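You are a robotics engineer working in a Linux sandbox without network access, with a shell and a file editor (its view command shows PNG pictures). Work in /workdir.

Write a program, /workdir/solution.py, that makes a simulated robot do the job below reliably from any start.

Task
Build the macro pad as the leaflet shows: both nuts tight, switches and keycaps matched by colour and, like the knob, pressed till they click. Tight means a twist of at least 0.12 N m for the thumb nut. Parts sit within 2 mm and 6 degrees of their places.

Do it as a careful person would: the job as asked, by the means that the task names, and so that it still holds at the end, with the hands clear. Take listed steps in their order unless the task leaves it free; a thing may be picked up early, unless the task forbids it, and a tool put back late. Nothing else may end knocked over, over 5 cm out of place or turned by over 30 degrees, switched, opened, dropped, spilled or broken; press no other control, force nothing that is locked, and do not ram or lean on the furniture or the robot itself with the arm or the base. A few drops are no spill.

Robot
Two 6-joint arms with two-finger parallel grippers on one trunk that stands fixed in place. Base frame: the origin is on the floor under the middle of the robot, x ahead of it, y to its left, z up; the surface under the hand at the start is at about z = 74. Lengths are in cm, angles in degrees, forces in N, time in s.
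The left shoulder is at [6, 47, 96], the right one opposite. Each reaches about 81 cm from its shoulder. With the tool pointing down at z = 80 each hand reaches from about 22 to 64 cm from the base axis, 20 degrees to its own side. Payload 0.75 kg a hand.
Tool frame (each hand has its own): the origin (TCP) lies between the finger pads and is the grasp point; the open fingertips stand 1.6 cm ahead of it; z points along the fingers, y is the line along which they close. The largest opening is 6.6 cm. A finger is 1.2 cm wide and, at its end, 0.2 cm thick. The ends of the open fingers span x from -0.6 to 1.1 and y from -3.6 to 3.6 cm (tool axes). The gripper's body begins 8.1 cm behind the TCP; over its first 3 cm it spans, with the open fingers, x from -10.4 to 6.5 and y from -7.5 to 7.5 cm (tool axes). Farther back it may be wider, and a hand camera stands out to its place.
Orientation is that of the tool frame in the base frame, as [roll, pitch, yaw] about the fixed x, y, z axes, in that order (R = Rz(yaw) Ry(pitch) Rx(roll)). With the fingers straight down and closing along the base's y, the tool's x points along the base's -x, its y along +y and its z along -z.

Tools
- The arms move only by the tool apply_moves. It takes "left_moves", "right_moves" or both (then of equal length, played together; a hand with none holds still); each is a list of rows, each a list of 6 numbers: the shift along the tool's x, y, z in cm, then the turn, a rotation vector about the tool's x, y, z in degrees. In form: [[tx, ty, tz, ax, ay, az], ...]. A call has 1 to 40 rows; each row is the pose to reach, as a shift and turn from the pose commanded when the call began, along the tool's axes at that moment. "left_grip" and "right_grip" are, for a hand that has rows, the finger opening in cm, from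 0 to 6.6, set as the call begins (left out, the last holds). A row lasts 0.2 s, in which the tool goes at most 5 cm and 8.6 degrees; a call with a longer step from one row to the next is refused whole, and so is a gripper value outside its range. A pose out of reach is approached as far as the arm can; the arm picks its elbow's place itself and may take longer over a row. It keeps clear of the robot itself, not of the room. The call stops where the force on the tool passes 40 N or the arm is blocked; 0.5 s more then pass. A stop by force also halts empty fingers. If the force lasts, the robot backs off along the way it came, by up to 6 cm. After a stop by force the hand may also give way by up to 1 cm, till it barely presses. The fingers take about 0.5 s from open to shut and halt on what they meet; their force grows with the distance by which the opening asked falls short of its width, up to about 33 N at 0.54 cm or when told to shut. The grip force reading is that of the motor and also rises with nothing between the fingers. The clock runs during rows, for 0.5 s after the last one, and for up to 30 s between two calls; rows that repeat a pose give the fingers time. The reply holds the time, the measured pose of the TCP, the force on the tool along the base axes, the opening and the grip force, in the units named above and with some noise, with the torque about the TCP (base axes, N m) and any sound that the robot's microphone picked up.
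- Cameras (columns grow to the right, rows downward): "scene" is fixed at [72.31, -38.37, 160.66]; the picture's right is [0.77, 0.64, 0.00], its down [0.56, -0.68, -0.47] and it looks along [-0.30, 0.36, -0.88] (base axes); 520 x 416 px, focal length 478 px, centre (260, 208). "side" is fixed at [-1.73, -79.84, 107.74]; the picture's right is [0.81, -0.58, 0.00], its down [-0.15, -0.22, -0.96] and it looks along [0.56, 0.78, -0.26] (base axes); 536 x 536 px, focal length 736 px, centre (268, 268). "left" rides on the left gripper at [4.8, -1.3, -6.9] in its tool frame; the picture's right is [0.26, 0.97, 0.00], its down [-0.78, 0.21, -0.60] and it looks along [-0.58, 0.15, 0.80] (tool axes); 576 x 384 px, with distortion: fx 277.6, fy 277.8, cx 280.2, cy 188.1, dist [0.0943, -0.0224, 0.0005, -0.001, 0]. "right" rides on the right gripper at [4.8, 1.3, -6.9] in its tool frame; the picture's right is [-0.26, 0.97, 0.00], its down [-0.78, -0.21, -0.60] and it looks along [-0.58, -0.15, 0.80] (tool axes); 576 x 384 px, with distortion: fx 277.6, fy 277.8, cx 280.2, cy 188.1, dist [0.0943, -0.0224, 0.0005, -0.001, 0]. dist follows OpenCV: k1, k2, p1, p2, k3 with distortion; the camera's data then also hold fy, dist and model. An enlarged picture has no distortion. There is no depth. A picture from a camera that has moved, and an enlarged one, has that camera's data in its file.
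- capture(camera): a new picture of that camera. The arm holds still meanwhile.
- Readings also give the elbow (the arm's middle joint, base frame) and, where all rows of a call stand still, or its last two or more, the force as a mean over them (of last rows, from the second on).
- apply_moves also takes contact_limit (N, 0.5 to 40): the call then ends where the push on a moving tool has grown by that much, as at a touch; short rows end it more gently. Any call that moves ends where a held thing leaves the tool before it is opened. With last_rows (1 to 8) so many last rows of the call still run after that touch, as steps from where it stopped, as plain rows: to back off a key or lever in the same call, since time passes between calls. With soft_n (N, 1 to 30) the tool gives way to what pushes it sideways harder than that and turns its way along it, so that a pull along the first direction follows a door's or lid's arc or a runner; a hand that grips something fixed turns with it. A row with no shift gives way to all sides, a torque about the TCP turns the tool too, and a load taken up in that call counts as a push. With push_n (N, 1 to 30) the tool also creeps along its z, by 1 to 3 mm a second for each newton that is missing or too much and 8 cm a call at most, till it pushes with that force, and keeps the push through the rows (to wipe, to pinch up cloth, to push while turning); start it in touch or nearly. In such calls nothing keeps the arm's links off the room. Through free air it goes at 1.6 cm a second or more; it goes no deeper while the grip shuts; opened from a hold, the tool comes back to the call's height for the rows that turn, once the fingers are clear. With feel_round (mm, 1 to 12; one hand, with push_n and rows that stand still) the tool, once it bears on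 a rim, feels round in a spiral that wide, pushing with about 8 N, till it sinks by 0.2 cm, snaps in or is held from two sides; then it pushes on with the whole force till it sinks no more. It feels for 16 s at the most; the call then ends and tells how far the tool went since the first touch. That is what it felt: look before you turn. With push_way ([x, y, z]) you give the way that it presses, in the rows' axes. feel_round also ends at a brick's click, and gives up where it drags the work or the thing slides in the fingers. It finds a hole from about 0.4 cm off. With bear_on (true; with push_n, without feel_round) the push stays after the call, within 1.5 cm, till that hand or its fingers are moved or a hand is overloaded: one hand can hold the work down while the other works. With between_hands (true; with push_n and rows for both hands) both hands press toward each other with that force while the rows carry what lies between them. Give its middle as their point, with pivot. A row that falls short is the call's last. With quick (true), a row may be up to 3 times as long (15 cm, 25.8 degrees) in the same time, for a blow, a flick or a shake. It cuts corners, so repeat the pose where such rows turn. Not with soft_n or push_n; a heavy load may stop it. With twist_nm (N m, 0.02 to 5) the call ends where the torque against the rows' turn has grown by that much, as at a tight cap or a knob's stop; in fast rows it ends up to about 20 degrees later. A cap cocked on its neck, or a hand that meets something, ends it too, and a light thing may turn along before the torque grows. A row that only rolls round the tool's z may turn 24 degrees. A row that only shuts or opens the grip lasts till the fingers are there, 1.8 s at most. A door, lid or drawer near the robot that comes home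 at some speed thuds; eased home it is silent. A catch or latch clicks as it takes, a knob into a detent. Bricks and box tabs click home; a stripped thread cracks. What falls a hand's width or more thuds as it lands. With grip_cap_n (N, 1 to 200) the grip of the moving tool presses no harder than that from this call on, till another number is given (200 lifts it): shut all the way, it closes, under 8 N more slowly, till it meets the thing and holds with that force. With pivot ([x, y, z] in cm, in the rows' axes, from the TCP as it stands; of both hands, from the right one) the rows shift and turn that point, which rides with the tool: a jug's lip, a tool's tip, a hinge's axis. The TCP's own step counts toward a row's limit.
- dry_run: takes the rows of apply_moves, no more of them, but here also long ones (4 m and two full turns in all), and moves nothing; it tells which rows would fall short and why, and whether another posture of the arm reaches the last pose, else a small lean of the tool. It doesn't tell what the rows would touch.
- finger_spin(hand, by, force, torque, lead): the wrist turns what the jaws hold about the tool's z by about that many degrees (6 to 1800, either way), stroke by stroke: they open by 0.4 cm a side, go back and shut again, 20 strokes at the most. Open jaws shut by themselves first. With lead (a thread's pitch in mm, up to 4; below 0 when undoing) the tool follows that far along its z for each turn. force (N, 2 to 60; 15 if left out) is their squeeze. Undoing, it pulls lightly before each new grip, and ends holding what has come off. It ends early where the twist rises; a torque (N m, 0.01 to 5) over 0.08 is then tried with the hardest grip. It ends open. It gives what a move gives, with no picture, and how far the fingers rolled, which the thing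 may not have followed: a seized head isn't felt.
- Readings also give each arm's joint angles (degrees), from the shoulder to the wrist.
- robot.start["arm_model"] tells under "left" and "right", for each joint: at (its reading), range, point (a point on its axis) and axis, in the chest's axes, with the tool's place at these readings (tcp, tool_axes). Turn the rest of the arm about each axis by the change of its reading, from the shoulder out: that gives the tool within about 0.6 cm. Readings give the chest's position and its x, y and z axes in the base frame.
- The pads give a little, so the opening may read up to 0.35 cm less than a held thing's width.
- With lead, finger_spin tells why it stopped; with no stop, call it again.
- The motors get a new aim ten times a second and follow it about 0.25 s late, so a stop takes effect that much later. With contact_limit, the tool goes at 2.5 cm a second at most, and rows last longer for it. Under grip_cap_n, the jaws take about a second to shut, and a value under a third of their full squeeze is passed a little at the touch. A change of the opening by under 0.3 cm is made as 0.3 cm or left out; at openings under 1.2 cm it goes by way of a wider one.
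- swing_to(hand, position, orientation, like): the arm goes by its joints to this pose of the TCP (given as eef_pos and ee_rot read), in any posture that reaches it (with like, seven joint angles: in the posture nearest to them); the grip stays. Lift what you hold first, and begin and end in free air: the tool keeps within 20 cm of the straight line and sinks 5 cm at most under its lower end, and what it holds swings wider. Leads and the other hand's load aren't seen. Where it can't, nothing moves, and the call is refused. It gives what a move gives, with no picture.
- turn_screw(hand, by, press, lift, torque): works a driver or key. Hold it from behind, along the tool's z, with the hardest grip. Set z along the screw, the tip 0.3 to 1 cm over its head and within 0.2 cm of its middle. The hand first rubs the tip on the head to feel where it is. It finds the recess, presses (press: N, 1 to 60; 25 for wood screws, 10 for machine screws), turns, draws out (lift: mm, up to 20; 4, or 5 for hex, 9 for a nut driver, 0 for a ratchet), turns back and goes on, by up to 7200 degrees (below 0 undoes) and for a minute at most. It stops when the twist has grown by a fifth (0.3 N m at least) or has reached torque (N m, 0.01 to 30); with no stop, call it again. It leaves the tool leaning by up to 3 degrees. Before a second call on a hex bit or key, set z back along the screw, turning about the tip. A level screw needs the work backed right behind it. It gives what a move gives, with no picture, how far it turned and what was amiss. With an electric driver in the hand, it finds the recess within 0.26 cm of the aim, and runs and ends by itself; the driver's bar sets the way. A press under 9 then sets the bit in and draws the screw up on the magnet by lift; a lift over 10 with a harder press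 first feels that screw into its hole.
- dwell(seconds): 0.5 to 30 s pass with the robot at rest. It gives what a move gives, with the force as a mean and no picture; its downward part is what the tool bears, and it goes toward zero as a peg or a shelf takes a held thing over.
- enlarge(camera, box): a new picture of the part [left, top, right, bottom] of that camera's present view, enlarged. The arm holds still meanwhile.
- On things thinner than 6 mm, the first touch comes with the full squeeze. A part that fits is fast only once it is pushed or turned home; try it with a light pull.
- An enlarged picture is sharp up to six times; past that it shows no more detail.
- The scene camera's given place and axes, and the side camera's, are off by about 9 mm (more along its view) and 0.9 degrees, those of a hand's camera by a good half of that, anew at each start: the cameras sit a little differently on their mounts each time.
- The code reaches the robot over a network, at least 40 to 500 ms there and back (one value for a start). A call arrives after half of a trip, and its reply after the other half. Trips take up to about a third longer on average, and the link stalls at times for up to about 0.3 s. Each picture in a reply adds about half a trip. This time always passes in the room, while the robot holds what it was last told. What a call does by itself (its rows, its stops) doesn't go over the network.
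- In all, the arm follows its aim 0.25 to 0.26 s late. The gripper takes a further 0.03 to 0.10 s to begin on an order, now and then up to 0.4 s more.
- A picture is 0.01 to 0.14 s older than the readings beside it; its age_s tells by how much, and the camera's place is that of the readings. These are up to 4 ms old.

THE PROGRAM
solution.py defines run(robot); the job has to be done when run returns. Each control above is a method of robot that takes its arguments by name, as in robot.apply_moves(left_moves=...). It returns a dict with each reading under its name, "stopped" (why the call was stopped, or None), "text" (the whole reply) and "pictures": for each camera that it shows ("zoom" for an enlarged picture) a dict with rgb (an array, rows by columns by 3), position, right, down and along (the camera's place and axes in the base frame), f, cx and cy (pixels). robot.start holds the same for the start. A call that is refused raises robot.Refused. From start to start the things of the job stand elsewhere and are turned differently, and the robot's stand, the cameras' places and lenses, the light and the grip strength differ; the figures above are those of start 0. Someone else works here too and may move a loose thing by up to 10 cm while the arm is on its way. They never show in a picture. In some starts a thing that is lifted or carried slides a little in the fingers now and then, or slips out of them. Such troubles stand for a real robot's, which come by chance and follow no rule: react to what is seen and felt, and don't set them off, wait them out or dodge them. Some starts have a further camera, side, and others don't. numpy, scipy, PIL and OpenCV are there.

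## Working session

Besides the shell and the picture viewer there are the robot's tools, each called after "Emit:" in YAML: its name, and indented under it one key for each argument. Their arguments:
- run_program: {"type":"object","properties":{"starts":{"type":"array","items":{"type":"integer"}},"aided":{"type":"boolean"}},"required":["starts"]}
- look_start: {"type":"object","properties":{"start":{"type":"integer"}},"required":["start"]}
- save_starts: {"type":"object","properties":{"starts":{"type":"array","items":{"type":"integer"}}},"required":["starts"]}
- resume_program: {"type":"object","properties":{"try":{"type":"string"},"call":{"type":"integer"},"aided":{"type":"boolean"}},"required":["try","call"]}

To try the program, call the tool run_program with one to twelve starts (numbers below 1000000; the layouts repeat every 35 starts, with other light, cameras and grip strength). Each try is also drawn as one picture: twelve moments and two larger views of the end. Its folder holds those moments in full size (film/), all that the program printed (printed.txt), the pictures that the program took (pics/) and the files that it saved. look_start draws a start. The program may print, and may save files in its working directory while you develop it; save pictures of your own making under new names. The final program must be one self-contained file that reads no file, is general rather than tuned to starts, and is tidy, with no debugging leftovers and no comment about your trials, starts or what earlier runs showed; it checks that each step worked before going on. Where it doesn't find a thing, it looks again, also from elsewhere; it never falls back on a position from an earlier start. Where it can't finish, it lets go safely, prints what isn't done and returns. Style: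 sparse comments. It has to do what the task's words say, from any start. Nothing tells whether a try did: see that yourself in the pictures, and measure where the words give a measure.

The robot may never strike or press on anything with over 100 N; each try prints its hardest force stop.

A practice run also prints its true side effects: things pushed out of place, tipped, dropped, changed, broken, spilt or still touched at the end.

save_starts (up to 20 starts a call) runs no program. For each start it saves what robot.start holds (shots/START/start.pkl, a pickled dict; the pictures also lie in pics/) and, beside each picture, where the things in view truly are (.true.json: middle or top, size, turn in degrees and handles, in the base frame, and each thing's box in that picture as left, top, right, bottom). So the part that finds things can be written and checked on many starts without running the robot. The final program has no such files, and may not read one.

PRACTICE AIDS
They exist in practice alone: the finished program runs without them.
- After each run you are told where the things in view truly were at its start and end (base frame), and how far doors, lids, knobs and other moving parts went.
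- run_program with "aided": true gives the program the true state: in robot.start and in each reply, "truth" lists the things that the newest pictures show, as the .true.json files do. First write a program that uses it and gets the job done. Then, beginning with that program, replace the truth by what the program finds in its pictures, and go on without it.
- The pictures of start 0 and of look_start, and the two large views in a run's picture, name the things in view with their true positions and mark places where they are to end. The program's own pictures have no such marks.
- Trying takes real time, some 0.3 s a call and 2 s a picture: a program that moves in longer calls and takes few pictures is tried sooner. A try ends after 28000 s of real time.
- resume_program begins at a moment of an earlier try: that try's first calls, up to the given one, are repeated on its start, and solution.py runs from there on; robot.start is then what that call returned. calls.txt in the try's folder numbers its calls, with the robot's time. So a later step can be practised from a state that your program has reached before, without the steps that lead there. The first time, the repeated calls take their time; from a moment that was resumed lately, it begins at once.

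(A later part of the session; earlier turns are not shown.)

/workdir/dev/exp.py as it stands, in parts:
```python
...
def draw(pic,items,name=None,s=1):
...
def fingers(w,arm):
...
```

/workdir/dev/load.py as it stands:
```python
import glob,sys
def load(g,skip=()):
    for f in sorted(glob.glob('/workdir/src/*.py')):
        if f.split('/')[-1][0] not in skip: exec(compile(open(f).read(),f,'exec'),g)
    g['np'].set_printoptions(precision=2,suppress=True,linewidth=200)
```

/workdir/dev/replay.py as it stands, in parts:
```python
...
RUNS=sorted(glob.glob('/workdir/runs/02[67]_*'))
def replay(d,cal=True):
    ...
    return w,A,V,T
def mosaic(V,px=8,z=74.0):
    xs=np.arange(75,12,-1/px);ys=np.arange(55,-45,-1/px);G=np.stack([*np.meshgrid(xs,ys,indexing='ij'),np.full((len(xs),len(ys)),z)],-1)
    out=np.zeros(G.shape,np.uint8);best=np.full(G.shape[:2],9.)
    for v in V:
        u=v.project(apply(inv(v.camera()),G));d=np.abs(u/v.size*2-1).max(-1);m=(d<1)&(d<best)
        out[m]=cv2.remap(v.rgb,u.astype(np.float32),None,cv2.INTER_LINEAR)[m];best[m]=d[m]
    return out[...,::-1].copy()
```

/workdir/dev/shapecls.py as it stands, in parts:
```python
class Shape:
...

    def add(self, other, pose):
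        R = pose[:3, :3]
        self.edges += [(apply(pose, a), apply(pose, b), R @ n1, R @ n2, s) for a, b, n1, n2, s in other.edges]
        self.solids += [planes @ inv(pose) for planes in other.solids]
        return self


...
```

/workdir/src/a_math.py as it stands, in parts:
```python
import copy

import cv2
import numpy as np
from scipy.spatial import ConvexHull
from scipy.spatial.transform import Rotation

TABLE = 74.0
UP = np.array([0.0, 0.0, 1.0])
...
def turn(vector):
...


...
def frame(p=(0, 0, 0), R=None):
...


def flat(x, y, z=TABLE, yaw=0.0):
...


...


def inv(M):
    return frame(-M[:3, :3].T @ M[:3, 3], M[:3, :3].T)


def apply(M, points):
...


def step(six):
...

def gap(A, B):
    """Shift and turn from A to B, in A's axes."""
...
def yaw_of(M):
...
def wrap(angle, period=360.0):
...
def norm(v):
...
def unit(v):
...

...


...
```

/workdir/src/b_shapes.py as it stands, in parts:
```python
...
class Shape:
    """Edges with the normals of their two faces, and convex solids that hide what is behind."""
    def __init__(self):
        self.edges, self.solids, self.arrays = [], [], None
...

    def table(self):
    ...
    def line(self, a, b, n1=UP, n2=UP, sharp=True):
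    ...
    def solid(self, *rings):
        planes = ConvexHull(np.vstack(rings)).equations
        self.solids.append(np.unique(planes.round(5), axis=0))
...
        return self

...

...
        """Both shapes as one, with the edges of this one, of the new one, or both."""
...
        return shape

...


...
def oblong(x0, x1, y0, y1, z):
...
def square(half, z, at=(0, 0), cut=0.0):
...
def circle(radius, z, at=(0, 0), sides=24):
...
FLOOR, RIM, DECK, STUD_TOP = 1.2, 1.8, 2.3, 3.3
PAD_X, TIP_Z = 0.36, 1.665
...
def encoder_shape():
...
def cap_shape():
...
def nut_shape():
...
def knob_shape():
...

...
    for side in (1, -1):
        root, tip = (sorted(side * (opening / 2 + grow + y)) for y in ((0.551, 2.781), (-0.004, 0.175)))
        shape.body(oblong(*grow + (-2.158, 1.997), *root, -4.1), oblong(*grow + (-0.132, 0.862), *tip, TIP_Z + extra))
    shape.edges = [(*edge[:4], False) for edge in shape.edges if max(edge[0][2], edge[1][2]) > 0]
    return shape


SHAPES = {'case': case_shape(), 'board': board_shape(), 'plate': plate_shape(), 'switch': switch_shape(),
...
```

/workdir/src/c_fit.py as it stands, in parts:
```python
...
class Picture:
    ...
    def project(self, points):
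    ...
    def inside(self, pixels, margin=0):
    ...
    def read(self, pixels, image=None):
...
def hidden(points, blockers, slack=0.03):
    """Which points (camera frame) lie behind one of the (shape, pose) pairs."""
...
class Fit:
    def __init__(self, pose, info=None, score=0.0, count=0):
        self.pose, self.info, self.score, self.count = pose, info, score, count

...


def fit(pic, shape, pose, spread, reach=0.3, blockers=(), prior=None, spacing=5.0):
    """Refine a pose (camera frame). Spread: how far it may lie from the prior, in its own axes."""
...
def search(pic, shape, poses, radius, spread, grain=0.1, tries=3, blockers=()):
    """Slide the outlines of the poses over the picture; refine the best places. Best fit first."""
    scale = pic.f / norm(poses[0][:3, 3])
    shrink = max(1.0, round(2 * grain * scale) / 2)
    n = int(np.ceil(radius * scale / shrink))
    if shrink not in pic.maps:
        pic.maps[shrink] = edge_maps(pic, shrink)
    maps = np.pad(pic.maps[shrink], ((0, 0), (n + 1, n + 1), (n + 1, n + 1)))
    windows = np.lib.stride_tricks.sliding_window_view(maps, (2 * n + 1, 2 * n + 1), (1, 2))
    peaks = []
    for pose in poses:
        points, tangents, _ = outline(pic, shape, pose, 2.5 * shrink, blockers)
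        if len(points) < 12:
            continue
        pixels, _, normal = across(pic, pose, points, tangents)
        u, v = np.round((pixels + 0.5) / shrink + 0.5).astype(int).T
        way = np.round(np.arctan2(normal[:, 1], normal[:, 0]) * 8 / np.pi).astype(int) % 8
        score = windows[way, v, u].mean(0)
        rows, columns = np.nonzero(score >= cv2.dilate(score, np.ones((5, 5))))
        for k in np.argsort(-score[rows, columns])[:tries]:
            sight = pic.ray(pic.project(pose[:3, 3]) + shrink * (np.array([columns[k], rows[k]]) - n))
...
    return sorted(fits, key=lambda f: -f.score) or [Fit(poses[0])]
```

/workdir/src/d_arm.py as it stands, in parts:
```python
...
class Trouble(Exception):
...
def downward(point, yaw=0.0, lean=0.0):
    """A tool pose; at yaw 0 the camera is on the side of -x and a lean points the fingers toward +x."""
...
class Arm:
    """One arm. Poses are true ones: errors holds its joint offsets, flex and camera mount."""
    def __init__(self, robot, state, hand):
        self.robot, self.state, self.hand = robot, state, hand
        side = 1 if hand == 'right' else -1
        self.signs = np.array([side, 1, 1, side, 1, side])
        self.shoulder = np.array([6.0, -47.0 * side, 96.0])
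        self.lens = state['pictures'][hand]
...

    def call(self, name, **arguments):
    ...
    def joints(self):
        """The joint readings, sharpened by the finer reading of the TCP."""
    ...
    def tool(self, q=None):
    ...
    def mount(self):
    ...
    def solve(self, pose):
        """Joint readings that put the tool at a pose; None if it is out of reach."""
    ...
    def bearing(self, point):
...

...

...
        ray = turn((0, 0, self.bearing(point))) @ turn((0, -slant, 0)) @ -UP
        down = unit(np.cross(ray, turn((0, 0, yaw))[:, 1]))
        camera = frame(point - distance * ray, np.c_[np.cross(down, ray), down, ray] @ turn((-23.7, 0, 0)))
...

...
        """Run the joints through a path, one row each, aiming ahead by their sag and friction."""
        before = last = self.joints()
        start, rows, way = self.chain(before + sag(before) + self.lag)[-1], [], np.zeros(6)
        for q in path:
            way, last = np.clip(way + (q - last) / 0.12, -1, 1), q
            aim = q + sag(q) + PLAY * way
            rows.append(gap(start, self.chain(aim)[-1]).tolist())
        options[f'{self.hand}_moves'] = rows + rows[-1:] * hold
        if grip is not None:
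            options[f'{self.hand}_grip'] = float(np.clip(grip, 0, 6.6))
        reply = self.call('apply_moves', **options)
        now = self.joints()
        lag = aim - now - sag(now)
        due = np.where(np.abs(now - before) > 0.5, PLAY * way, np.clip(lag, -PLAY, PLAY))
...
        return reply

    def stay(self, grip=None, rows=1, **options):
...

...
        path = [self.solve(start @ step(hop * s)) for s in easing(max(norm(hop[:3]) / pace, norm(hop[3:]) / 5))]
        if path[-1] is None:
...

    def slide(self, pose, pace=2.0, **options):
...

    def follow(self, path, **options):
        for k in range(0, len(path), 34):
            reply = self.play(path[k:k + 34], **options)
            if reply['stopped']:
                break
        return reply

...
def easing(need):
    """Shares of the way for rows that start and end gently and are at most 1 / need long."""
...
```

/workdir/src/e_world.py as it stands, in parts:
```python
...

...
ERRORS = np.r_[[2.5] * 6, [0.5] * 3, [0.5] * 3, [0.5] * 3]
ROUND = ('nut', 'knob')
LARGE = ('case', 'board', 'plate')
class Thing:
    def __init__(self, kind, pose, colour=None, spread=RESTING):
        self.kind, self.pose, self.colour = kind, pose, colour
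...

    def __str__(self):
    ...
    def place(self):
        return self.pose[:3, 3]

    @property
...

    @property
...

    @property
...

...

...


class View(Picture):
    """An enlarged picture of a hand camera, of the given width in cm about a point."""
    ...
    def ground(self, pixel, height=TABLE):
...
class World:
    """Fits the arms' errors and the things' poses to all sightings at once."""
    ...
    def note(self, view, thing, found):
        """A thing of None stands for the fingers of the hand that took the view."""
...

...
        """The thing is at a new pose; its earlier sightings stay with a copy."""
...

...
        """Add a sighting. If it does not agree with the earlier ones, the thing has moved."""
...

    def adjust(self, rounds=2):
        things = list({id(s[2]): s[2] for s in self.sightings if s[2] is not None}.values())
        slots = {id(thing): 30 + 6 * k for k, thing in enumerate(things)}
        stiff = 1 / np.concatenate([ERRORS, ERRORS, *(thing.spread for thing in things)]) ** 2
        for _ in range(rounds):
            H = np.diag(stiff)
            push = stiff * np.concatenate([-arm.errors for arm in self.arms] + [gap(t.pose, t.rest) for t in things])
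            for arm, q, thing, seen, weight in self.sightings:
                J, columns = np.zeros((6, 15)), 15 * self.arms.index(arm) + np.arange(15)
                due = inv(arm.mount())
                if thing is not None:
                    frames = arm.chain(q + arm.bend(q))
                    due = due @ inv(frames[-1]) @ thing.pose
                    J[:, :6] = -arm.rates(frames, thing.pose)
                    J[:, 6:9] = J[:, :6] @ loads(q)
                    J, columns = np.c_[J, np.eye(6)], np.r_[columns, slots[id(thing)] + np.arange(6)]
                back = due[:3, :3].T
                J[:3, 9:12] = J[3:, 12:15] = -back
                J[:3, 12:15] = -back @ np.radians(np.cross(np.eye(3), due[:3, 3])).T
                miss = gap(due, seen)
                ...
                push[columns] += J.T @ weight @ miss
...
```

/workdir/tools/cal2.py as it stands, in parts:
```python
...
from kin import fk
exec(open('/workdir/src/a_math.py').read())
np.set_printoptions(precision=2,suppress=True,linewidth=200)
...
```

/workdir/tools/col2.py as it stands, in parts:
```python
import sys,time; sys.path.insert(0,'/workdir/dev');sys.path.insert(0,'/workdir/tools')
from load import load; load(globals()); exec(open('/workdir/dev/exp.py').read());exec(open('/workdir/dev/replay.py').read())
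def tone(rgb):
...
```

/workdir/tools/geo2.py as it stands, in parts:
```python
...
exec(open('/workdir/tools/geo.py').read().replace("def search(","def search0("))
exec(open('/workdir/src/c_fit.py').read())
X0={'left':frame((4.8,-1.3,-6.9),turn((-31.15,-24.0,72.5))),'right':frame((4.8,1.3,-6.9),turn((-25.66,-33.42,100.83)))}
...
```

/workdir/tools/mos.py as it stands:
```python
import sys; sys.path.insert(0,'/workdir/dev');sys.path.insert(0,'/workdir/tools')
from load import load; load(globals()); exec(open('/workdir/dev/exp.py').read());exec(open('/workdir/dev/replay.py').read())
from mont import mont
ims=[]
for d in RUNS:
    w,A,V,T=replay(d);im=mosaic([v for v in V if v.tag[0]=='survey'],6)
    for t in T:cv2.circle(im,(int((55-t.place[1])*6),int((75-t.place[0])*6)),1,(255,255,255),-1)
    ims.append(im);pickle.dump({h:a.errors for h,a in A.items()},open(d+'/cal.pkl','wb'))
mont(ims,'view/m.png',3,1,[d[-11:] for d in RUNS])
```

View /workdir/view/m.png

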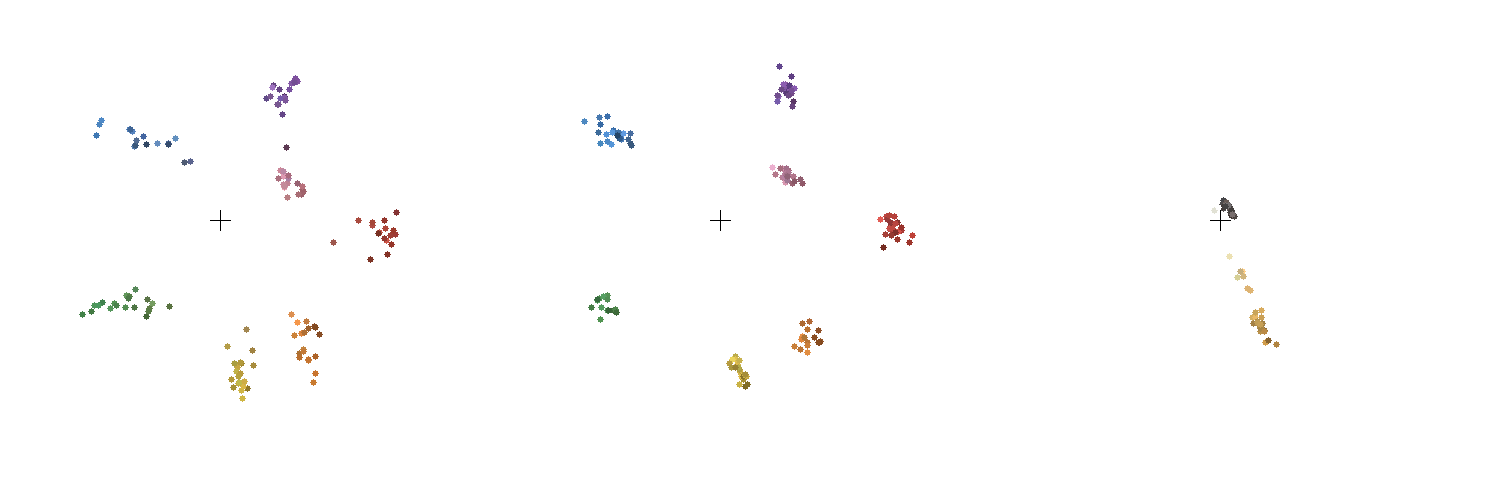

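```bash
cd /workdir; python - <<'E'
def sub(f,a,b):
    s=open(f).read();assert s.count(a)==1,(f,a,s.count(a));open(f,'w').write(s.replace(a,b))
A,B,C,D,E='src/a_math.py','src/b_shapes.py','src/c_fit.py','src/d_arm.py','src/e_world.py'
sub(A,"import cv2\nimport numpy as np\nfrom scipy.optimize import least_squares\n","import copy\n\nimport cv2\nimport numpy as np\n")
sub(A,"def inv(M):","def lifted(M, height):\n    return frame((0, 0, height)) @ M\n\n\ndef inv(M):")
open(A,'a').write('''

def planar(points):
    """Places on the table, as complex numbers."""
    return np.asarray(points)[..., 0] + 1j * np.asarray(points)[..., 1]


def margin(spots, centre, axis, half):
    """Distance of planar spots from a rectangle."""
    local = (spots - centre) / axis
    return np.hypot(np.maximum(np.abs(local.real) - half[0], 0), np.maximum(np.abs(local.imag) - half[1], 0))
''')
sub(B,"""        self.edges, self.solids, self.arrays = [], [], None
""","""        self.edges, self.solids, self.arrays = [], [], None
        self.points = np.zeros((0, 3))
""")
sub(B,"""        self.solids.append(np.unique(planes.round(5), axis=0))
""","""        self.solids.append(np.unique(planes.round(5), axis=0))
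        self.points = np.vstack([self.points, *rings])
""")
sub(B,"""    def add(self, other, pose):
        R = pose[:3, :3]
        self.edges += [(apply(pose, a), apply(pose, b), R @ n1, R @ n2, s) for a, b, n1, n2, s in other.edges]
        self.solids += [planes @ inv(pose) for planes in other.solids]
        return self
""","""    def joined(self, other, pose, own=True, new=True):
        \"\"\"Both shapes as one, with the edges of this one, of the new one, or both.\"\"\"
        shape, R = Shape(), pose[:3, :3]
        edges = [(apply(pose, a), apply(pose, b), R @ n1, R @ n2, sharp) for a, b, n1, n2, sharp in other.edges]
        shape.edges = self.edges * own + edges * new
        shape.solids = self.solids + [planes @ inv(pose) for planes in other.solids]
        shape.points = np.vstack([self.points, apply(pose, other.points)])
        return shape

    def distance(self, points):
        return np.min([(points @ planes[:, :3].T + planes[:, 3]).max(-1) for planes in self.solids], 0)
""")
sub(B,"""          'cap': cap_shape(), 'nut': nut_shape(), 'knob': knob_shape()}""","""          'cap': cap_shape(), 'nut': nut_shape(), 'knob': knob_shape(), 'encoder': encoder_shape(),
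          'tray': Shape().solid(oblong(-6.5, 6.5, -12.2, 12.2, 0), oblong(-6.5, 6.5, -12.2, 12.2, 1.3))}""")
sub(B,"def finger_shape(opening, margin=0.0):\n    shape, grow = Shape(), np.array([-margin, margin])","def finger_shape(opening, extra=0.0):\n    shape, grow = Shape(), np.array([-extra, extra])")
sub(B,"TIP_Z + margin","TIP_Z + extra")
sub(C,"""        self.pose, self.info, self.score, self.count = pose, info, score, count
""","""        self.pose, self.info, self.score, self.count = pose, info, score, count

    def turned(self, angle):
        both = np.kron(np.eye(2), turn((0, 0, angle)))
        return Fit(self.pose @ flat(0, 0, 0, angle), both.T @ self.info @ both, self.score, self.count)
""")
sub(C,"""            peaks.append((score[rows[k], columns[k]], frame(unit(sight) * norm(pose[:3, 3]), pose)))
    peaks.sort(key=lambda peak: -peak[0])
    fits = [fit(pic, shape, pose, spread, 2.5 * grain, blockers) for _, pose in peaks[:tries]]
""","""            peaks.append((score[rows[k], columns[k]], len(points), frame(unit(sight) * norm(pose[:3, 3]), pose)))
    usual = np.median([peak[1] for peak in peaks] or [1])
    peaks.sort(key=lambda peak: -peak[0] * min(1, peak[1] / usual))
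    fits = [fit(pic, shape, pose, spread, 2.5 * grain, blockers) for _, _, pose in peaks[:tries]]
""")
sub(D,"""        self.errors = np.zeros(15)
        self.lag = np.zeros(6)
""","""        self.errors, self.lag, self.white = np.zeros(15), np.zeros(6), np.zeros(2)
        self.parked = False
""")
s=open(D).read()
a=s.index("    def vantage(");b=s.index("    def play(")
s=s[:a]+'''    def reach(self, spots):
        return np.abs(spots - planar(self.shoulder))

    def vantage(self, point, distance, yaw, slant):
        """The tool's pose from which a point shows above the fingers."""
        ray = turn((0, 0, self.bearing(point))) @ turn((0, -slant, 0)) @ -UP
        down = unit(np.cross(ray, turn((0, 0, yaw))[:, 1]))
        camera = frame(point - distance * ray, np.c_[np.cross(down, ray), down, ray] @ turn((-23.7, 0, 0)))
        return camera @ inv(self.mount())

'''+s[b:]
a=s.index("    def sweep(");b=s.index("    def follow(")
s=s[:a]+'''    def line(self, start, end, pace=2.0):
        """Joints along the straight line between two poses."""
        hop = gap(start, end)
        path = [self.solve(start @ step(hop * s)) for s in easing(max(norm(hop[:3]) / pace, norm(hop[3:]) / 5))]
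        if path[-1] is None:
            raise Trouble(f'the {self.hand} hand cannot reach {end[:3, 3].round(1)}')
        return [q for q in path if q is not None]

    def slide(self, pose, pace=2.0, **options):
        return self.follow(self.line(self.tool(), pose, pace), **options)

'''+s[b:]
s=s.replace("def play(self, path, grip=None, hold=0, **options):","def play(self, path, grip=None, hold=0, loaded=False, **options):")
s=s.replace("""        self.lag = due if reply['stopped'] else due + np.clip(0.6 * (lag - due), -0.25, 0.25)
""","""        self.lag = due if reply['stopped'] else lag if loaded else due + np.clip(0.6 * (lag - due), -0.25, 0.25)
""")
open(D,'w').write(s)
sub(E,"""RESTING = np.array([5, 5, 0.03, 0.2, 0.2, 60])
""","""RESTING, PROPPED = np.array([5, 5, 0.03, 0.2, 0.2, 60]), np.array([5, 5, 2, 15, 15, 60])
""")
sub(E,"""        self.rest, self.spread = pose, np.array(spread, float)
        self.shape = SHAPES[kind]
""","""        self.rest, self.spread, self.shape, self.score = pose, spread, SHAPES[kind], 0.0
""")
sub(E,"""        return self.pose[:3, 3]

""","""        return self.pose[:3, 3]

    @property
    def spot(self):
        return planar(self.place)

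    @property
    def half(self):
        return -self.shape.points[:, :2].min(0)

    @property
    def top(self):
        return apply(self.pose, self.shape.points)[:, 2].max()

    def margin(self, spots):
        return margin(spots, self.spot, np.exp(1j * np.radians(yaw_of(self.pose))), self.half)

    def rim(self):
        ring = oblong(*self.half[[0, 0, 1, 1]] * (-1, 1, -1, 1), 0)
        count = int(self.half.max()) + 1
        return planar(apply(self.pose, np.linspace(ring, np.roll(ring, 1, 0), count, endpoint=False))).ravel()

""")
sub(E,"""    def adjust(self, rounds=2):""","""    def move(self, thing, pose):
        \"\"\"The thing is at a new pose; its earlier sightings stay with a copy.\"\"\"
        former = copy.copy(thing)
        self.sightings = [(*s[:2], former, *s[3:]) if s[2] is thing else s for s in self.sightings]
        thing.pose = thing.rest = pose if thing.spread is PROPPED else flat(*pose[:2, 3], thing.rest[2, 3], yaw_of(pose))

    def update(self, view, thing, found):
        \"\"\"Add a sighting. If it does not agree with the earlier ones, the thing has moved.\"\"\"
        self.note(view, thing, found)
        self.adjust()
        miss = gap(view.local(thing.pose), found.pose)
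        if miss @ self.sightings[-1][4] @ miss > 25:
            self.sightings.pop()
            self.move(thing, view.camera() @ found.pose)
            self.note(view, thing, found)
            self.adjust(3)

    def adjust(self, rounds=2):""")
E
cat > src/f_move.py <<'E'


# ---------------------------------------------------------------- moving about

BODY = np.array([(x, y, -7.5) for x in (-2.8, 2.8) for y in (-7.6, 0, 7.6)]
                + [(x, y, z) for x, z in ((-12.2, -11), (-10.8, -8), (5.5, -6.5), (6.5, -8.1)) for y in (-2.5, 2.5)])
STAND_X, STAND_Z = 17.0, 84.0
LEAFLET_SLOPE, LEAFLET_TOP = 0.42, 103.0


def finger_points(opening):
    return np.array([(PAD_X - 0.07 * h + x * (0.5 + 0.28 * h), side * (opening / 2 + y * (0.18 + 0.45 * h)), TIP_Z - h)
                     for side in (-1, 1) for h in (0, 0.6, 1.2, 2.2, 4) for x in (-1, 0, 1) for y in (0, 1)])


class Mover:
    def __init__(self, robot):
        self.state = dict(robot.start)
        self.arms = self.builder, self.helper = Arm(robot, self.state, 'left'), Arm(robot, self.state, 'right')
        self.world = World(self.arms)
        self.loose, self.pad, self.tray, self.held = [], None, None, None
        self.leaflet = 56.0

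    def things(self):
        return self.loose + [self.pad] * (self.pad is not None)

    def overreach(self, pose):
        """How far the hand's body would stand in the leaflet."""
        x, _, z = apply(pose, BODY).T
        return (x + 1 - self.leaflet - LEAFLET_SLOPE * (z - TABLE) - 3 * np.maximum(z - LEAFLET_TOP, 0)).max()

    def usable(self, arm, pose):
        q = arm.solve(pose)
        if q is None or q[2] < 36 or abs(q[5]) > 160 or self.overreach(pose) > 0:
            return False
        x, _, z = apply(pose, BODY).T
        return not np.any((x < STAND_X) & (z < STAND_Z)) and z.min() > TABLE + 1.5

    def room(self, pose, opening, but=None):
        """The least distance between the hand and the things."""
        points = apply(pose, np.r_[finger_points(opening), BODY])
        near = [t for t in self.things() if t is not but and t.margin(planar(points)).min() < 1.5]
        return min([t.shape.distance(apply(inv(t.pose), points)).min() for t in near] + [1.5])

    def level(self, poses):
        """The height of the TCP at which the hand and its load pass over everything along these poses."""
        points = np.r_[finger_points(6.6 * (self.held is None))[::5], BODY]
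        if self.held is not None:
            points = np.r_[points, apply(self.held.grasp, oblong(*self.held.half[[0, 0, 1, 1]] * (-1, 1, -1, 1), 0))]
        points = np.array([apply(pose, points) - (0, 0, pose[2, 3]) for pose in poses])
        skyline = np.full(points.shape[:2], TABLE + (1.7 if self.held else 4.0))
        for thing in self.things():
            skyline = np.maximum(skyline, thing.top * (thing.margin(planar(points)) < 3))
        return (skyline + 1.1 - points[..., 2]).max()

    def travel(self, arm, goal, grip=None):
        """Up, across and down to a pose, with the other arm out of the way."""
        for other in self.arms:
            if other is not arm and not other.parked:
                self.park(other)
        arm.parked = False
        self.cross(arm, goal, grip)

    def park(self, arm):
        self.cross(arm, downward((26, np.sign(arm.shoulder[1]) * 40, 98)))
        arm.parked = True

    def cross(self, arm, goal, grip=None):
        start, first, last = arm.tool(), arm.joints(), arm.solve(goal)
        if last is None:
            raise Trouble(f'the {arm.hand} hand cannot reach {goal[:3, 3].round(1)}')
        level = self.level([arm.tool(q) for q in np.linspace(first, last, 30)])
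        rise, sink = (max(level - pose[2, 3], 0) for pose in (start, goal))
        up = arm.line(start, lifted(start, rise)) if rise > 0.3 else [first]
        down = arm.line(lifted(goal, sink), goal) if sink > 0.3 else [last]
        marks = [arm.tool(q) for q in np.linspace(up[-1], down[0], 9)]
        hops = np.array([gap(a, b) for a, b in zip(marks, marks[1:])])
        need = 8 * max(np.linalg.norm(hops[:, :3], axis=1).max() / 3, np.linalg.norm(hops[:, 3:], axis=1).max() / 6)
        allowed, across = max(self.overreach(marks[0]), self.overreach(marks[-1]), 0), []
        for share in easing(need):
            q = up[-1] + (down[0] - up[-1]) * share
            pose = arm.tool(q)
            pose[2, 3] = marks[0][2, 3] + (marks[-1][2, 3] - marks[0][2, 3]) * share
            pose[0, 3] -= max(self.overreach(pose) - allowed, 0)
            mended = arm.solve(pose)
            across.append(q if mended is None else mended)
        self.check(arm.follow(up + across + down, grip=grip))

    def check(self, reply):
        if reply['stopped']:
            raise Trouble(reply['stopped'])

    def view_from_above(self, arm, point, distance, yaw=0.0, **framing):
        """A view as steep as the arm can manage; None if it cannot get one."""
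        for slant in range(12, 60, 4):
            pose = arm.vantage(point, distance, yaw, slant)
            if self.usable(arm, pose):
                self.travel(arm, pose, None if self.held else 6.6)
                return View(arm, point, **framing)
        return None
E
cat > src/g_find.py <<'E'


# ---------------------------------------------------------------- finding the parts

COLOURS = {'red': (0.85, -0.04), 'orange': (0.44, -0.6), 'yellow': (0.1, -0.76), 'green': (-0.52, -0.42),
           'blue': (-0.48, 0.42), 'purple': (0.33, 0.63), 'pink': (0.34, 0.19)}
LILAC = np.array([0.085, 0.25])
STOCK = {'switch': 7, 'cap': 7, 'nut': 2, 'knob': 1}
PAINTED = {kind: np.vstack([square(half, z, cut=half * cut) for half, z in rings for cut in (0.3, 0.6, 0.9)])
           for kind, rings in (('switch', ((0.45, 1.15), (0.53, 1.15), (0.65, 1.03), (0.72, 0.9))),
                               ('cap', ((0.3, 1.15), (0.55, 1.15), (0.76, 0.95), (0.82, 0.7))))}
SURVEYS = ([(x, y) for k, y in enumerate((-30, -12, 6, 24, 42)) for x in (26, 38.5, 51, 63)[::1 - 2 * (k % 2)]],
           [(x, y) for k, y in enumerate((33, 15, -3, -21, -39)) for x in (23, 33, 45, 57, 66)[::1 - 2 * (k % 2)]])
GRID = np.stack([*np.mgrid[16:74:0.25, -44:56:0.25], np.full((232, 400), TABLE)], -1)


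def tone(rgb):
    """Red and blue against green, whatever the brightness."""
    level = np.log(np.float32(rgb) + 8)
    return level[..., ::2] - level[..., 1:2]


def tones(view, pose, points):
    pixels = view.project(apply(pose, points))
    return tone(view.read(pixels[None], view.rgb)[0]) - view.arm.white


def colour_of(view, kind, pose):
    if kind not in PAINTED:
        return None
    shown = ~hidden(apply(pose, PAINTED[kind]), [(SHAPES[kind], pose), *view.blockers], 0.06)
    samples = tones(view, pose, PAINTED[kind][shown if shown.sum() > 9 else ...])
    vivid = np.argsort(-samples @ np.median(samples, 0))[len(samples) // 10:len(samples) * 4 // 10]
    seen = np.log(planar(np.median(samples[vivid], 0)) / planar(list(COLOURS.values())) + 1e-6)
    return list(COLOURS)[np.argmin(np.hypot(0.35 * seen.real, seen.imag))]


def mosaic(views):
    """The table from above: its tones and brightness, and where it has been seen."""
    shade, light, best = np.zeros(GRID.shape[:2] + (2,)), np.zeros(GRID.shape[:2]), np.ones(GRID.shape[:2])
    for view in views:
        pixels = view.project(apply(inv(view.camera()), GRID))
        outward = np.abs(2 * pixels / view.size - 1).max(-1)
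        rgb, use = view.read(pixels, cv2.blur(view.rgb, (3, 3))), outward < best
        shade[use], light[use], best[use] = tone(rgb[use]) - view.arm.white, rgb[use].mean(-1), outward[use]
    return shade, light, best < 1


def patches(kind, views):
    """Places where the colour of a large part covers about its area, the likeliest first."""
    shade, light, seen = mosaic(views)
    red, blue = shade[..., 0], shade[..., 1]
    mask, area = {'case': ((blue > 0.1) & (red > 0) & (red < 0.3), 110),
                  'board': ((red < -0.1) & (blue < -0.12), 48),
                  'plate': ((np.hypot(red - 0.03, blue + 0.03) < 0.1) & (light > 1.08 * np.median(light[seen])), 55)}[kind]
    mask = np.float32(mask & seen)
    distance = np.hypot(*np.mgrid[-12:12.1:0.25, -12:12.1:0.25])
    inner, outer = (cv2.filter2D(mask, -1, np.float32(np.clip((r - distance) / 3, 0, 1)), borderType=0) / 16 / area
                    for r in (9, 12))
    merit = np.minimum(inner, 2 - inner) - (outer - inner)
    places = []
    for _ in range(4):
        best = GRID[np.unravel_index(np.argmax(merit), merit.shape)]
        merit[np.linalg.norm(GRID - best, axis=-1) < 8] = -9
        places.append(best)
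    return places


def blobs(view):
    """Pixels where something of a small part's size differs from its surroundings."""
    shrink = view.f / norm(view.ground(view.c) - view.camera()[:3, 3]) / 8
    lab = cv2.resize(view.lab, None, fx=1 / shrink, fy=1 / shrink, interpolation=cv2.INTER_AREA)
    coded = np.clip(lab * (2, 1.5, 1.5) + (0, 128, 128), 0, 255).astype(np.uint8)
    odd = np.linalg.norm((coded - cv2.medianBlur(coded, 37).astype(np.float32)) / (2.5, 1.5, 1.5), axis=2)
    odd = cv2.GaussianBlur(np.minimum(odd, 25), (0, 0), 4)
    rows, columns = np.nonzero((odd >= cv2.dilate(odd, np.ones((9, 9)))) & (odd > 9))
    pixels = (np.c_[columns, rows] + 0.5) * shrink - 0.5
    return pixels[view.inside(pixels, 8 * shrink)]


def identify(view, point, radius):
    """The kind of small part that fits best when stood near a point, and the fit."""
    fits = {}
    for kind in STOCK:
        poses = [view.local(flat(*point, yaw)) for yaw in ((0,) if kind in ROUND else range(0, 90, 15))]
        found = search(view, SHAPES[kind], poses, radius, (0.5, 0.5, 0.25, 1, 1, 10), 0.06, 2)[0]
        seen = apply(found.pose, SHAPES[kind].points)
        shown = view.inside(view.project(seen)) & ~hidden(seen, view.blockers)
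        found.score *= min(1, shown.mean() / 0.8)
        fits[kind] = found
    return max(fits.items(), key=lambda item: item[1].score)


class Finder(Mover):
    def find_fingers(self, arm):
        """Learn how the camera sits on the hand."""
        for opening in (5.0, 2.0):
            arm.stay(opening, 4)
            view, pose = View(arm, apply(arm.tool(), (PAD_X, 0, 0.7)), opening + 3.5), inv(arm.mount())
            view.blockers = []
            poses = [frame(pose[:3, 3] * depth, pose) for depth in np.linspace(0.85, 1.15, 7)]
            found = search(view, finger_shape(view.opening), poses if opening > 3 else [pose],
                           1.5 if opening > 3 else 0.3, (0.5, 0.5, 0.5, 0.6, 0.6, 0.6), 0.07)[0]
            if found.score > 0.6:
                self.world.note(view, None, found)
                self.world.adjust(3)

    def survey(self, spots, yaw=0.0):
        views = [self.view_from_above(self.builder if y > -1 else self.helper, np.array([x, y, TABLE]), 37, yaw,
                                      box=(184, 0, 376, 128)) for x, y in spots]
        return [view for view in views if view is not None]

    def sight(self, view, thing, radius, turns=(0,), depths=(1,), shifts=(0,), blockers=()):
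        """Fit a large part near where it is thought to be."""
        poses = [view.local(frame((shift.real, shift.imag, 0)) @ thing.pose @ flat(0, 0, 0, angle))
                 for shift in shifts for angle in turns]
        poses = [frame(pose[:3, 3] * depth, pose) for pose in poses for depth in depths]
        spread = (2, 2, 2, 12, 12, 8) if thing.spread is PROPPED or len(depths) > 1 else (1, 1, 0.3, 1, 1, 5)
        grain = 0.2 if len(poses) > 9 else 0.1
        found = search(view, thing.shape, poses, radius, spread, grain, 3 + len(poses) // 12, blockers)[0]
        found = fit(view, thing.shape, found.pose, spread, 0.15, blockers, spacing=3)
        if len(turns) > 9:
            other = fit(view, thing.shape, found.pose @ flat(0, 0, 0, 180), spread, 0.15, blockers, spacing=3)
            found = max(found, other, key=lambda f: f.score)
        return found if found.score > 0.52 and found.count > 150 else None

    def seek(self, thing, distance=0.0):
        """Search all round for a large part, within some distance of where it was."""
        shifts = (0,) if distance == 0 else np.r_[0, distance * 0.75 * np.exp(2j * np.pi * np.arange(6) / 6)]
        for arm, yaw in ((self.builder, 0), (self.builder, -50), (self.helper, 0)):
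            view = self.view_from_above(arm, thing.place, 36, yaw, width=28 + 1.6 * distance)
            found = view and self.sight(view, thing, 4.5, range(0, 180, 9), (1,) if distance else (0.93, 1, 1.07), shifts)
            if found:
                self.world.move(thing, view.camera() @ found.pose)
                self.world.note(view, thing, found)
                self.world.adjust(4)
                return True
            if distance == 0:
                break
        return False

    def circle_round(self, arm, thing, angles):
        """Look at a large part from several sides: this calibrates the arm and tells the part's ends apart."""
        fits = []
        for angle, distance in angles:
            view = self.view_from_above(arm, thing.place, distance, arm.bearing(thing.place) + angle, width=23)
            found = view and self.sight(view, thing, 4.0, (-6, 0, 6), (0.95, 1, 1.05))
            if found:
                self.world.note(view, thing, found)
                self.world.adjust(4)
                fits.append((view, found))
        flips = [fit(v, thing.shape, f.pose @ flat(0, 0, 0, 180), PROPPED, 0.15, spacing=3).score - f.score for v, f in fits]
        if sum(flips) > 0:
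            self.world.move(thing, thing.pose @ flat(0, 0, 0, 180))
        if fits and thing.kind == 'case':
            floor = np.vstack([circle(1.8, FLOOR, (x, 0)) for x in (-3, 0, 3)])
            arm.white = arm.white + np.median([tones(v, f.pose, floor) for v, f in fits], (0, 1)) - LILAC
        return bool(fits)

    def find_large(self, kind, views):
        for attempt in range(2):
            for place in patches(kind, views):
                thing = Thing(kind, frame(place + (0, 0, kind != 'case')), spread=RESTING if kind == 'case' else PROPPED)
                if self.seek(thing) and self.circle_round(self.builder, thing, ((-45, 26), (45, 26))):
                    return thing
            views = self.survey(SURVEYS[1 - attempt], 25)
        raise Trouble(f'the {kind} is not to be found')

    def find_leaflet(self, views):
        shade, light, seen = mosaic(views)
        paper = seen & (np.linalg.norm(shade, axis=-1) < 0.06) & (light > 50)
        for thing in self.things():
            paper &= thing.margin(planar(GRID)) > 1.5
        rows = np.flatnonzero(cv2.blur(np.float32(paper), (100, 3)).max(1) > 0.5)
        rows = rows[GRID[rows, 0, 0] > 52]
        if len(rows):
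            self.leaflet = GRID[rows[0], 0, 0]

    def printed(self, view, point):
        """Whether something seen near the leaflet is only a picture on it."""
        ring = tones(view, view.local(frame(point)), circle(2.2, 0))
        usual = np.median(ring, 0)
        plain = np.mean(np.linalg.norm(ring - usual, axis=1) < 0.07) > 0.5
        return point[0] > self.leaflet - 0.5 and (not plain or not 0.07 < norm(usual) < 0.4 or usual[1] > 0.1)

    def enter(self, view, kind, found):
        """The small part that a fit shows, as a known or a new thing, with the fit turned to suit it."""
        pose, colour = view.camera() @ found.pose, colour_of(view, kind, found.pose)
        for thing in [t for t in self.loose if t.kind not in LARGE and abs(t.spot - planar(pose[:3, 3])) < 1.6]:
            if (thing.kind, thing.colour) == (kind, colour):
                angle = yaw_of(thing.pose) - yaw_of(pose)
                thing.score = max(thing.score, found.score)
                return thing, found.turned(angle if kind in ROUND else 90 * round(angle / 90))
            self.loose.remove(thing)
        thing = Thing(kind, flat(*pose[:2, 3], TABLE, yaw_of(pose)), colour)
        thing.score = found.score
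        self.loose.append(thing)
        return thing, found

    def scan(self, views):
        for view in views:
            for pixel in blobs(view):
                point = view.ground(pixel, TABLE + 0.7) - (0, 0, 0.7)
                if any(t.kind in LARGE and t.margin(planar(point)) < 0.2 for t in self.things()) or self.printed(view, point):
                    continue
                kind, found = identify(view, point, 0.6)
                if found.score > 0.58:
                    self.world.note(view, *self.enter(view, kind, found))
        self.world.adjust(3)

    def find_all(self):
        for arm in self.arms:
            self.park(arm)
            self.find_fingers(arm)
        views = self.survey(SURVEYS[0])
        self.pad = self.find_large('case', views)
        for kind in ('plate', 'board'):
            self.loose.append(self.find_large(kind, views))
        self.tray = Thing('tray', flat(*self.loose[0].place[:2], TABLE, yaw_of(self.loose[0].pose)))
        self.circle_round(self.helper, self.pad, ((-40, 36), (-60, 26), (20, 26)))
        self.find_leaflet(views)
        self.scan(views)
        if any(len({t.colour or t for t in self.loose if t.kind == kind}) < count for kind, count in STOCK.items()):
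            self.scan(self.survey(SURVEYS[1], 25))
E
cat > tools/f1.py <<'E'
import sys,time; sys.path.insert(0,'/workdir/dev');sys.path.insert(0,'/workdir/tools')
from load import load; load(globals()); exec(open('/workdir/dev/exp.py').read());exec(open('/workdir/dev/replay.py').read())
for d in RUNS[int(sys.argv[1])::2]:
    w,A,V,T=replay(d,False);F=Finder.__new__(Finder);F.world=w;F.loose=[];F.pad=None;F.leaflet=56;S=[v for v in V if v.tag[0]=='survey'];s=d[-7:];t0=time.time()
    for t in (T[0],T[2],T[1]):
        P=patches(t.kind,S);e=[abs(planar(p)-t.spot) for p in P];k=int(np.argmin(e));s+=f' | {t.kind[0]} #{k} {e[k]:.1f}'
        th=Thing(t.kind,frame(P[k]+(0,0,t.kind!='case')),spread=RESTING if t.kind=='case' else PROPPED)
        vs=[v for v in V if v.tag==('large',t.kind) and v.arm.hand=='left'];v=vs[0]
        f=F.sight(v,th,4.5,range(0,180,9),(.93,1,1.07))
        if not f:s+=' MISS';continue
        w.move(th,v.camera()@f.pose);w.note(v,th,f);w.adjust(4);s+=f' {f.score:.2f} yaw{wrap(yaw_of(th.pose)-yaw_of(t.pose)):.0f}'
        for v in vs[1:]+[v for v in V if v.tag==('large',t.kind) and v.arm.hand=='right']:
            f=F.sight(v,th,4,(-6,0,6),(.95,1,1.05))
            if not f:s+=' miss';continue
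            w.note(v,th,f);w.adjust(4);s+=f' {100*(f.score-fit(v,th.shape,f.pose@flat(0,0,0,180),PROPPED,.15,spacing=3).score):.0f}'
            if v is vs[-1] or v.arm.hand=='right':v.arm.white=v.arm.white+np.median(tones(v,f.pose,np.vstack([circle(1.8, FLOOR, (x, 0)) for x in (-3, 0, 3)])),0)-LILAC
        if t.kind=='case':F.pad=th
        else:F.loose.append(th)
    F.find_leaflet(S);F.scan(S)
    err=np.array([min([abs(t.spot-u.spot) for u in F.things() if u.kind==t.kind]) for t in T])
    print(s,'| leaf',F.leaflet,{k[0:2]:(len([t for t in F.loose if t.kind==k]),len({t.colour for t in F.loose if t.kind==k})) for k in STOCK}.values().__repr__()[12:],f'err {np.median(err):.2f} {err.max():.2f} {time.time()-t0:.0f}s')
E
export OMP_NUM_THREADS=1 OPENBLAS_NUM_THREADS=1; (python tools/f1.py 0 & python tools/f1.py 1; wait)
```

```text
Traceback (most recent call last):
  File "/workdir/tools/f1.py", line 6, in <module>
    P=patches(t.kind,S);e=[abs(planar(p)-t.spot) for p in P];k=int(np.argmin(e));s+=f' | {t.kind[0]} #{k} {e[k]:.1f}'
  File "/workdir/src/g_find.py", line 51, in patches
    shade, light, seen = mosaic(views)
    ^^^^^^^^^^^^^^^^^^
ValueError: too many values to unpack (expected 3)
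Traceback (most recent call last):
  File "/workdir/tools/f1.py", line 6, in <module>
    P=patches(t.kind,S);e=[abs(planar(p)-t.spot) for p in P];k=int(np.argmin(e));s+=f' | {t.kind[0]} #{k} {e[k]:.1f}'
  File "/workdir/src/g_find.py", line 51, in patches
    shade, light, seen = mosaic(views)
    ^^^^^^^^^^^^^^^^^^
ValueError: too many values to unpack (expected 3)
```

```bash
cd /workdir; sed -i 's/def mosaic(V/def ortho(V/' dev/replay.py; sed -i 's/im=mosaic(/im=ortho(/' tools/mos.py
export OMP_NUM_THREADS=1 OPENBLAS_NUM_THREADS=1; (python tools/f1.py 0 & python tools/f1.py 1; wait)
```

```text
_start3 | c #0 0.4 0.71 yaw3 5 3 2 2 3 | p #1 0.3 0.94 yaw0 | b #0 2.8 0.87 yaw1 | leaf 62.75 [(7, 7), (7, 7), (3, 1), (1, 1)]) err 0.29 0.37 5s
_start0 | c #0 1.1 0.77 yaw-2 4 3 2 2 2 | p #1 0.7 0.98 yaw-0 | b #0 0.8 0.79 yaw1 | leaf 65.25 [(7, 6), (7, 7), (2, 1), (1, 1)]) err 0.29 0.51 5s
start36 | c #0 1.1 0.80 yaw2 4 2 2 2 3 | p #2 0.5 0.96 yaw1 | b #0 0.7 0.89 yaw1 | leaf 58.0 [(7, 7), (7, 7), (2, 1), (1, 1)]) err 0.31 0.51 5s
start39 | c #0 1.2 0.68 yaw179 -3 -3 -1 -2 -2 | p #2 0.3 0.94 yaw-1 | b #0 2.6 0.90 yaw-0 | leaf 63.25 [(7, 7), (7, 7), (2, 1), (1, 1)]) err 0.56 0.69 5s
start41 | c #0 1.3 0.72 yaw-2 3 1 2 2 3 | p #2 0.2 0.97 yaw0 | b #0 1.1 0.86 yaw1 | leaf 64.0 [(7, 7), (7, 7), (2, 1), (1, 1)]) err 0.12 0.23 5s
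start43 | c #0 2.7 0.71 yaw-3 5 3 2 2 -3 | p #0 1.0 0.93 yaw-1 | b #0 4.0 0.85 yaw-0 | leaf 57.75 [(7, 7), (7, 7), (1, 1), (1, 1)]) err 0.36 17.79 4s
start45 | c #0 2.0 0.78 yaw-1 5 4 3 3 3 | p #2 1.9 0.94 yaw-0 | b #0 1.4 0.82 yaw0 | leaf 59.5 [(7, 7), (7, 7), (2, 1), (1, 1)]) err 0.54 0.68 5sTraceback (most recent call last):
  File "/workdir/tools/f1.py", line 20, in <module>
    err=np.array([min([abs(t.spot-u.spot) for u in F.things() if u.kind==t.kind]) for t in T])
                  ~~~^^^^^^^^^^^^^^^^^^^^^^^^^^^^^^^^^^^^^^^^^^^^^^^^^^^^^^^^^^^^
ValueError: min() iterable argument is empty
Traceback (most recent call last):
  File "/workdir/tools/f1.py", line 20, in <module>
    err=np.array([min([abs(t.spot-u.spot) for u in F.things() if u.kind==t.kind]) for t in T])
                  ~~~^^^^^^^^^^^^^^^^^^^^^^^^^^^^^^^^^^^^^^^^^^^^^^^^^^^^^^^^^^^^
ValueError: min() iterable argument is empty
```

```bash
cd /workdir; python - <<'E'
s=open('tools/f1.py').read()
s=s.replace("min([abs(t.spot-u.spot) for u in F.things() if u.kind==t.kind])","min([abs(t.spot-u.spot) for u in F.things() if u.kind==t.kind]+[99])")
s=s.replace("if not f:s+=' MISS';continue","if not f:s+=' MISS';cv2.imwrite(f'/tmp/miss_{d[-2:]}.png',draw(v,[(th.shape,v.local(th.pose))]));continue")
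s+="""
    for t in F.loose:
        if t.kind=='nut' and min(abs(t.spot-u.spot) for u in T[3:5])>1.5:print('   false',t,t.place,t.score)
    m=mosaic(S);cv2.imwrite(f'/tmp/mask_{d[-2:]}.png',np.uint8(np.stack([(np.hypot(m[0][...,0]-.03,m[0][...,1]+.03)<.1)*255,m[1],m[1]],-1))[::-1,::-1])
"""
open('tools/f1.py','w').write(s)
E
rm -f /tmp/miss_*; export OMP_NUM_THREADS=1 OPENBLAS_NUM_THREADS=1; (python tools/f1.py 0 & python tools/f1.py 1; wait) | grep -v "^_start\|start36\|start39\|start41\|start43\|start45"; python tools/mont.py view/m.png 4 0.8 /tmp/miss_*.png /tmp/mask_{t0,36,39,41,47}.png
```

```text
   false nut [ 66.6  -37.86  74.  ] 0.5807768992739948
start37 | c #0 0.6 0.67 yaw-1 5 3 2 2 3 | p #1 13.3 MISS | b #0 1.9 0.85 yaw1 | leaf 53.75 [(7, 7), (10, 7), (2, 1), (1, 1)]) err 0.37 99.00 4s
start40 | c #0 2.0 0.79 yaw-2 5 3 2 3 3 | p #0 0.7 0.96 yaw1 | b #0 2.1 0.88 yaw1 | leaf 60.0 [(7, 7), (7, 7), (2, 1), (1, 1)]) err 0.63 1.14 4s
start42 | c #0 1.8 0.79 yaw3 4 2 -7 1 2 | p #2 0.1 0.95 yaw1 | b #0 0.4 0.88 yaw1 | leaf 63.5 [(7, 7), (7, 7), (2, 1), (1, 1)]) err 0.25 0.39 4s
start44 | c #0 1.2 0.76 yaw-3 5 3 1 1 0 | p #0 0.9 0.94 yaw-1 | b #0 3.7 0.88 yaw-1 | leaf 58.0 [(7, 7), (7, 7), (2, 1), (1, 1)]) err 0.23 0.29 4s
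start46 | c #0 0.5 0.75 yaw3 2 2 -1 4 3 | p #2 1.1 0.95 yaw2 | b #0 0.9 0.86 yaw2 | leaf 62.25 [(7, 7), (7, 7), (2, 1), (1, 1)]) err 0.82 0.97 5s
start48 | c #0 1.0 0.66 yaw1 5 3 2 2 3 | p #0 0.4 0.94 yaw0 | b #0 3.5 0.91 yaw1 | leaf 64.0 [(7, 7), (7, 7), (2, 1), (1, 1)]) err 0.19 0.31 5s
start47 | c #0 2.9 0.65 yaw4 4 2 1 2 3 | p #2 14.3 MISS | b #0 2.1 0.87 yaw1 | leaf 55.25 [(7, 7), (9, 7), (2, 1), (1, 1)]) err 0.57 99.00 5s
```

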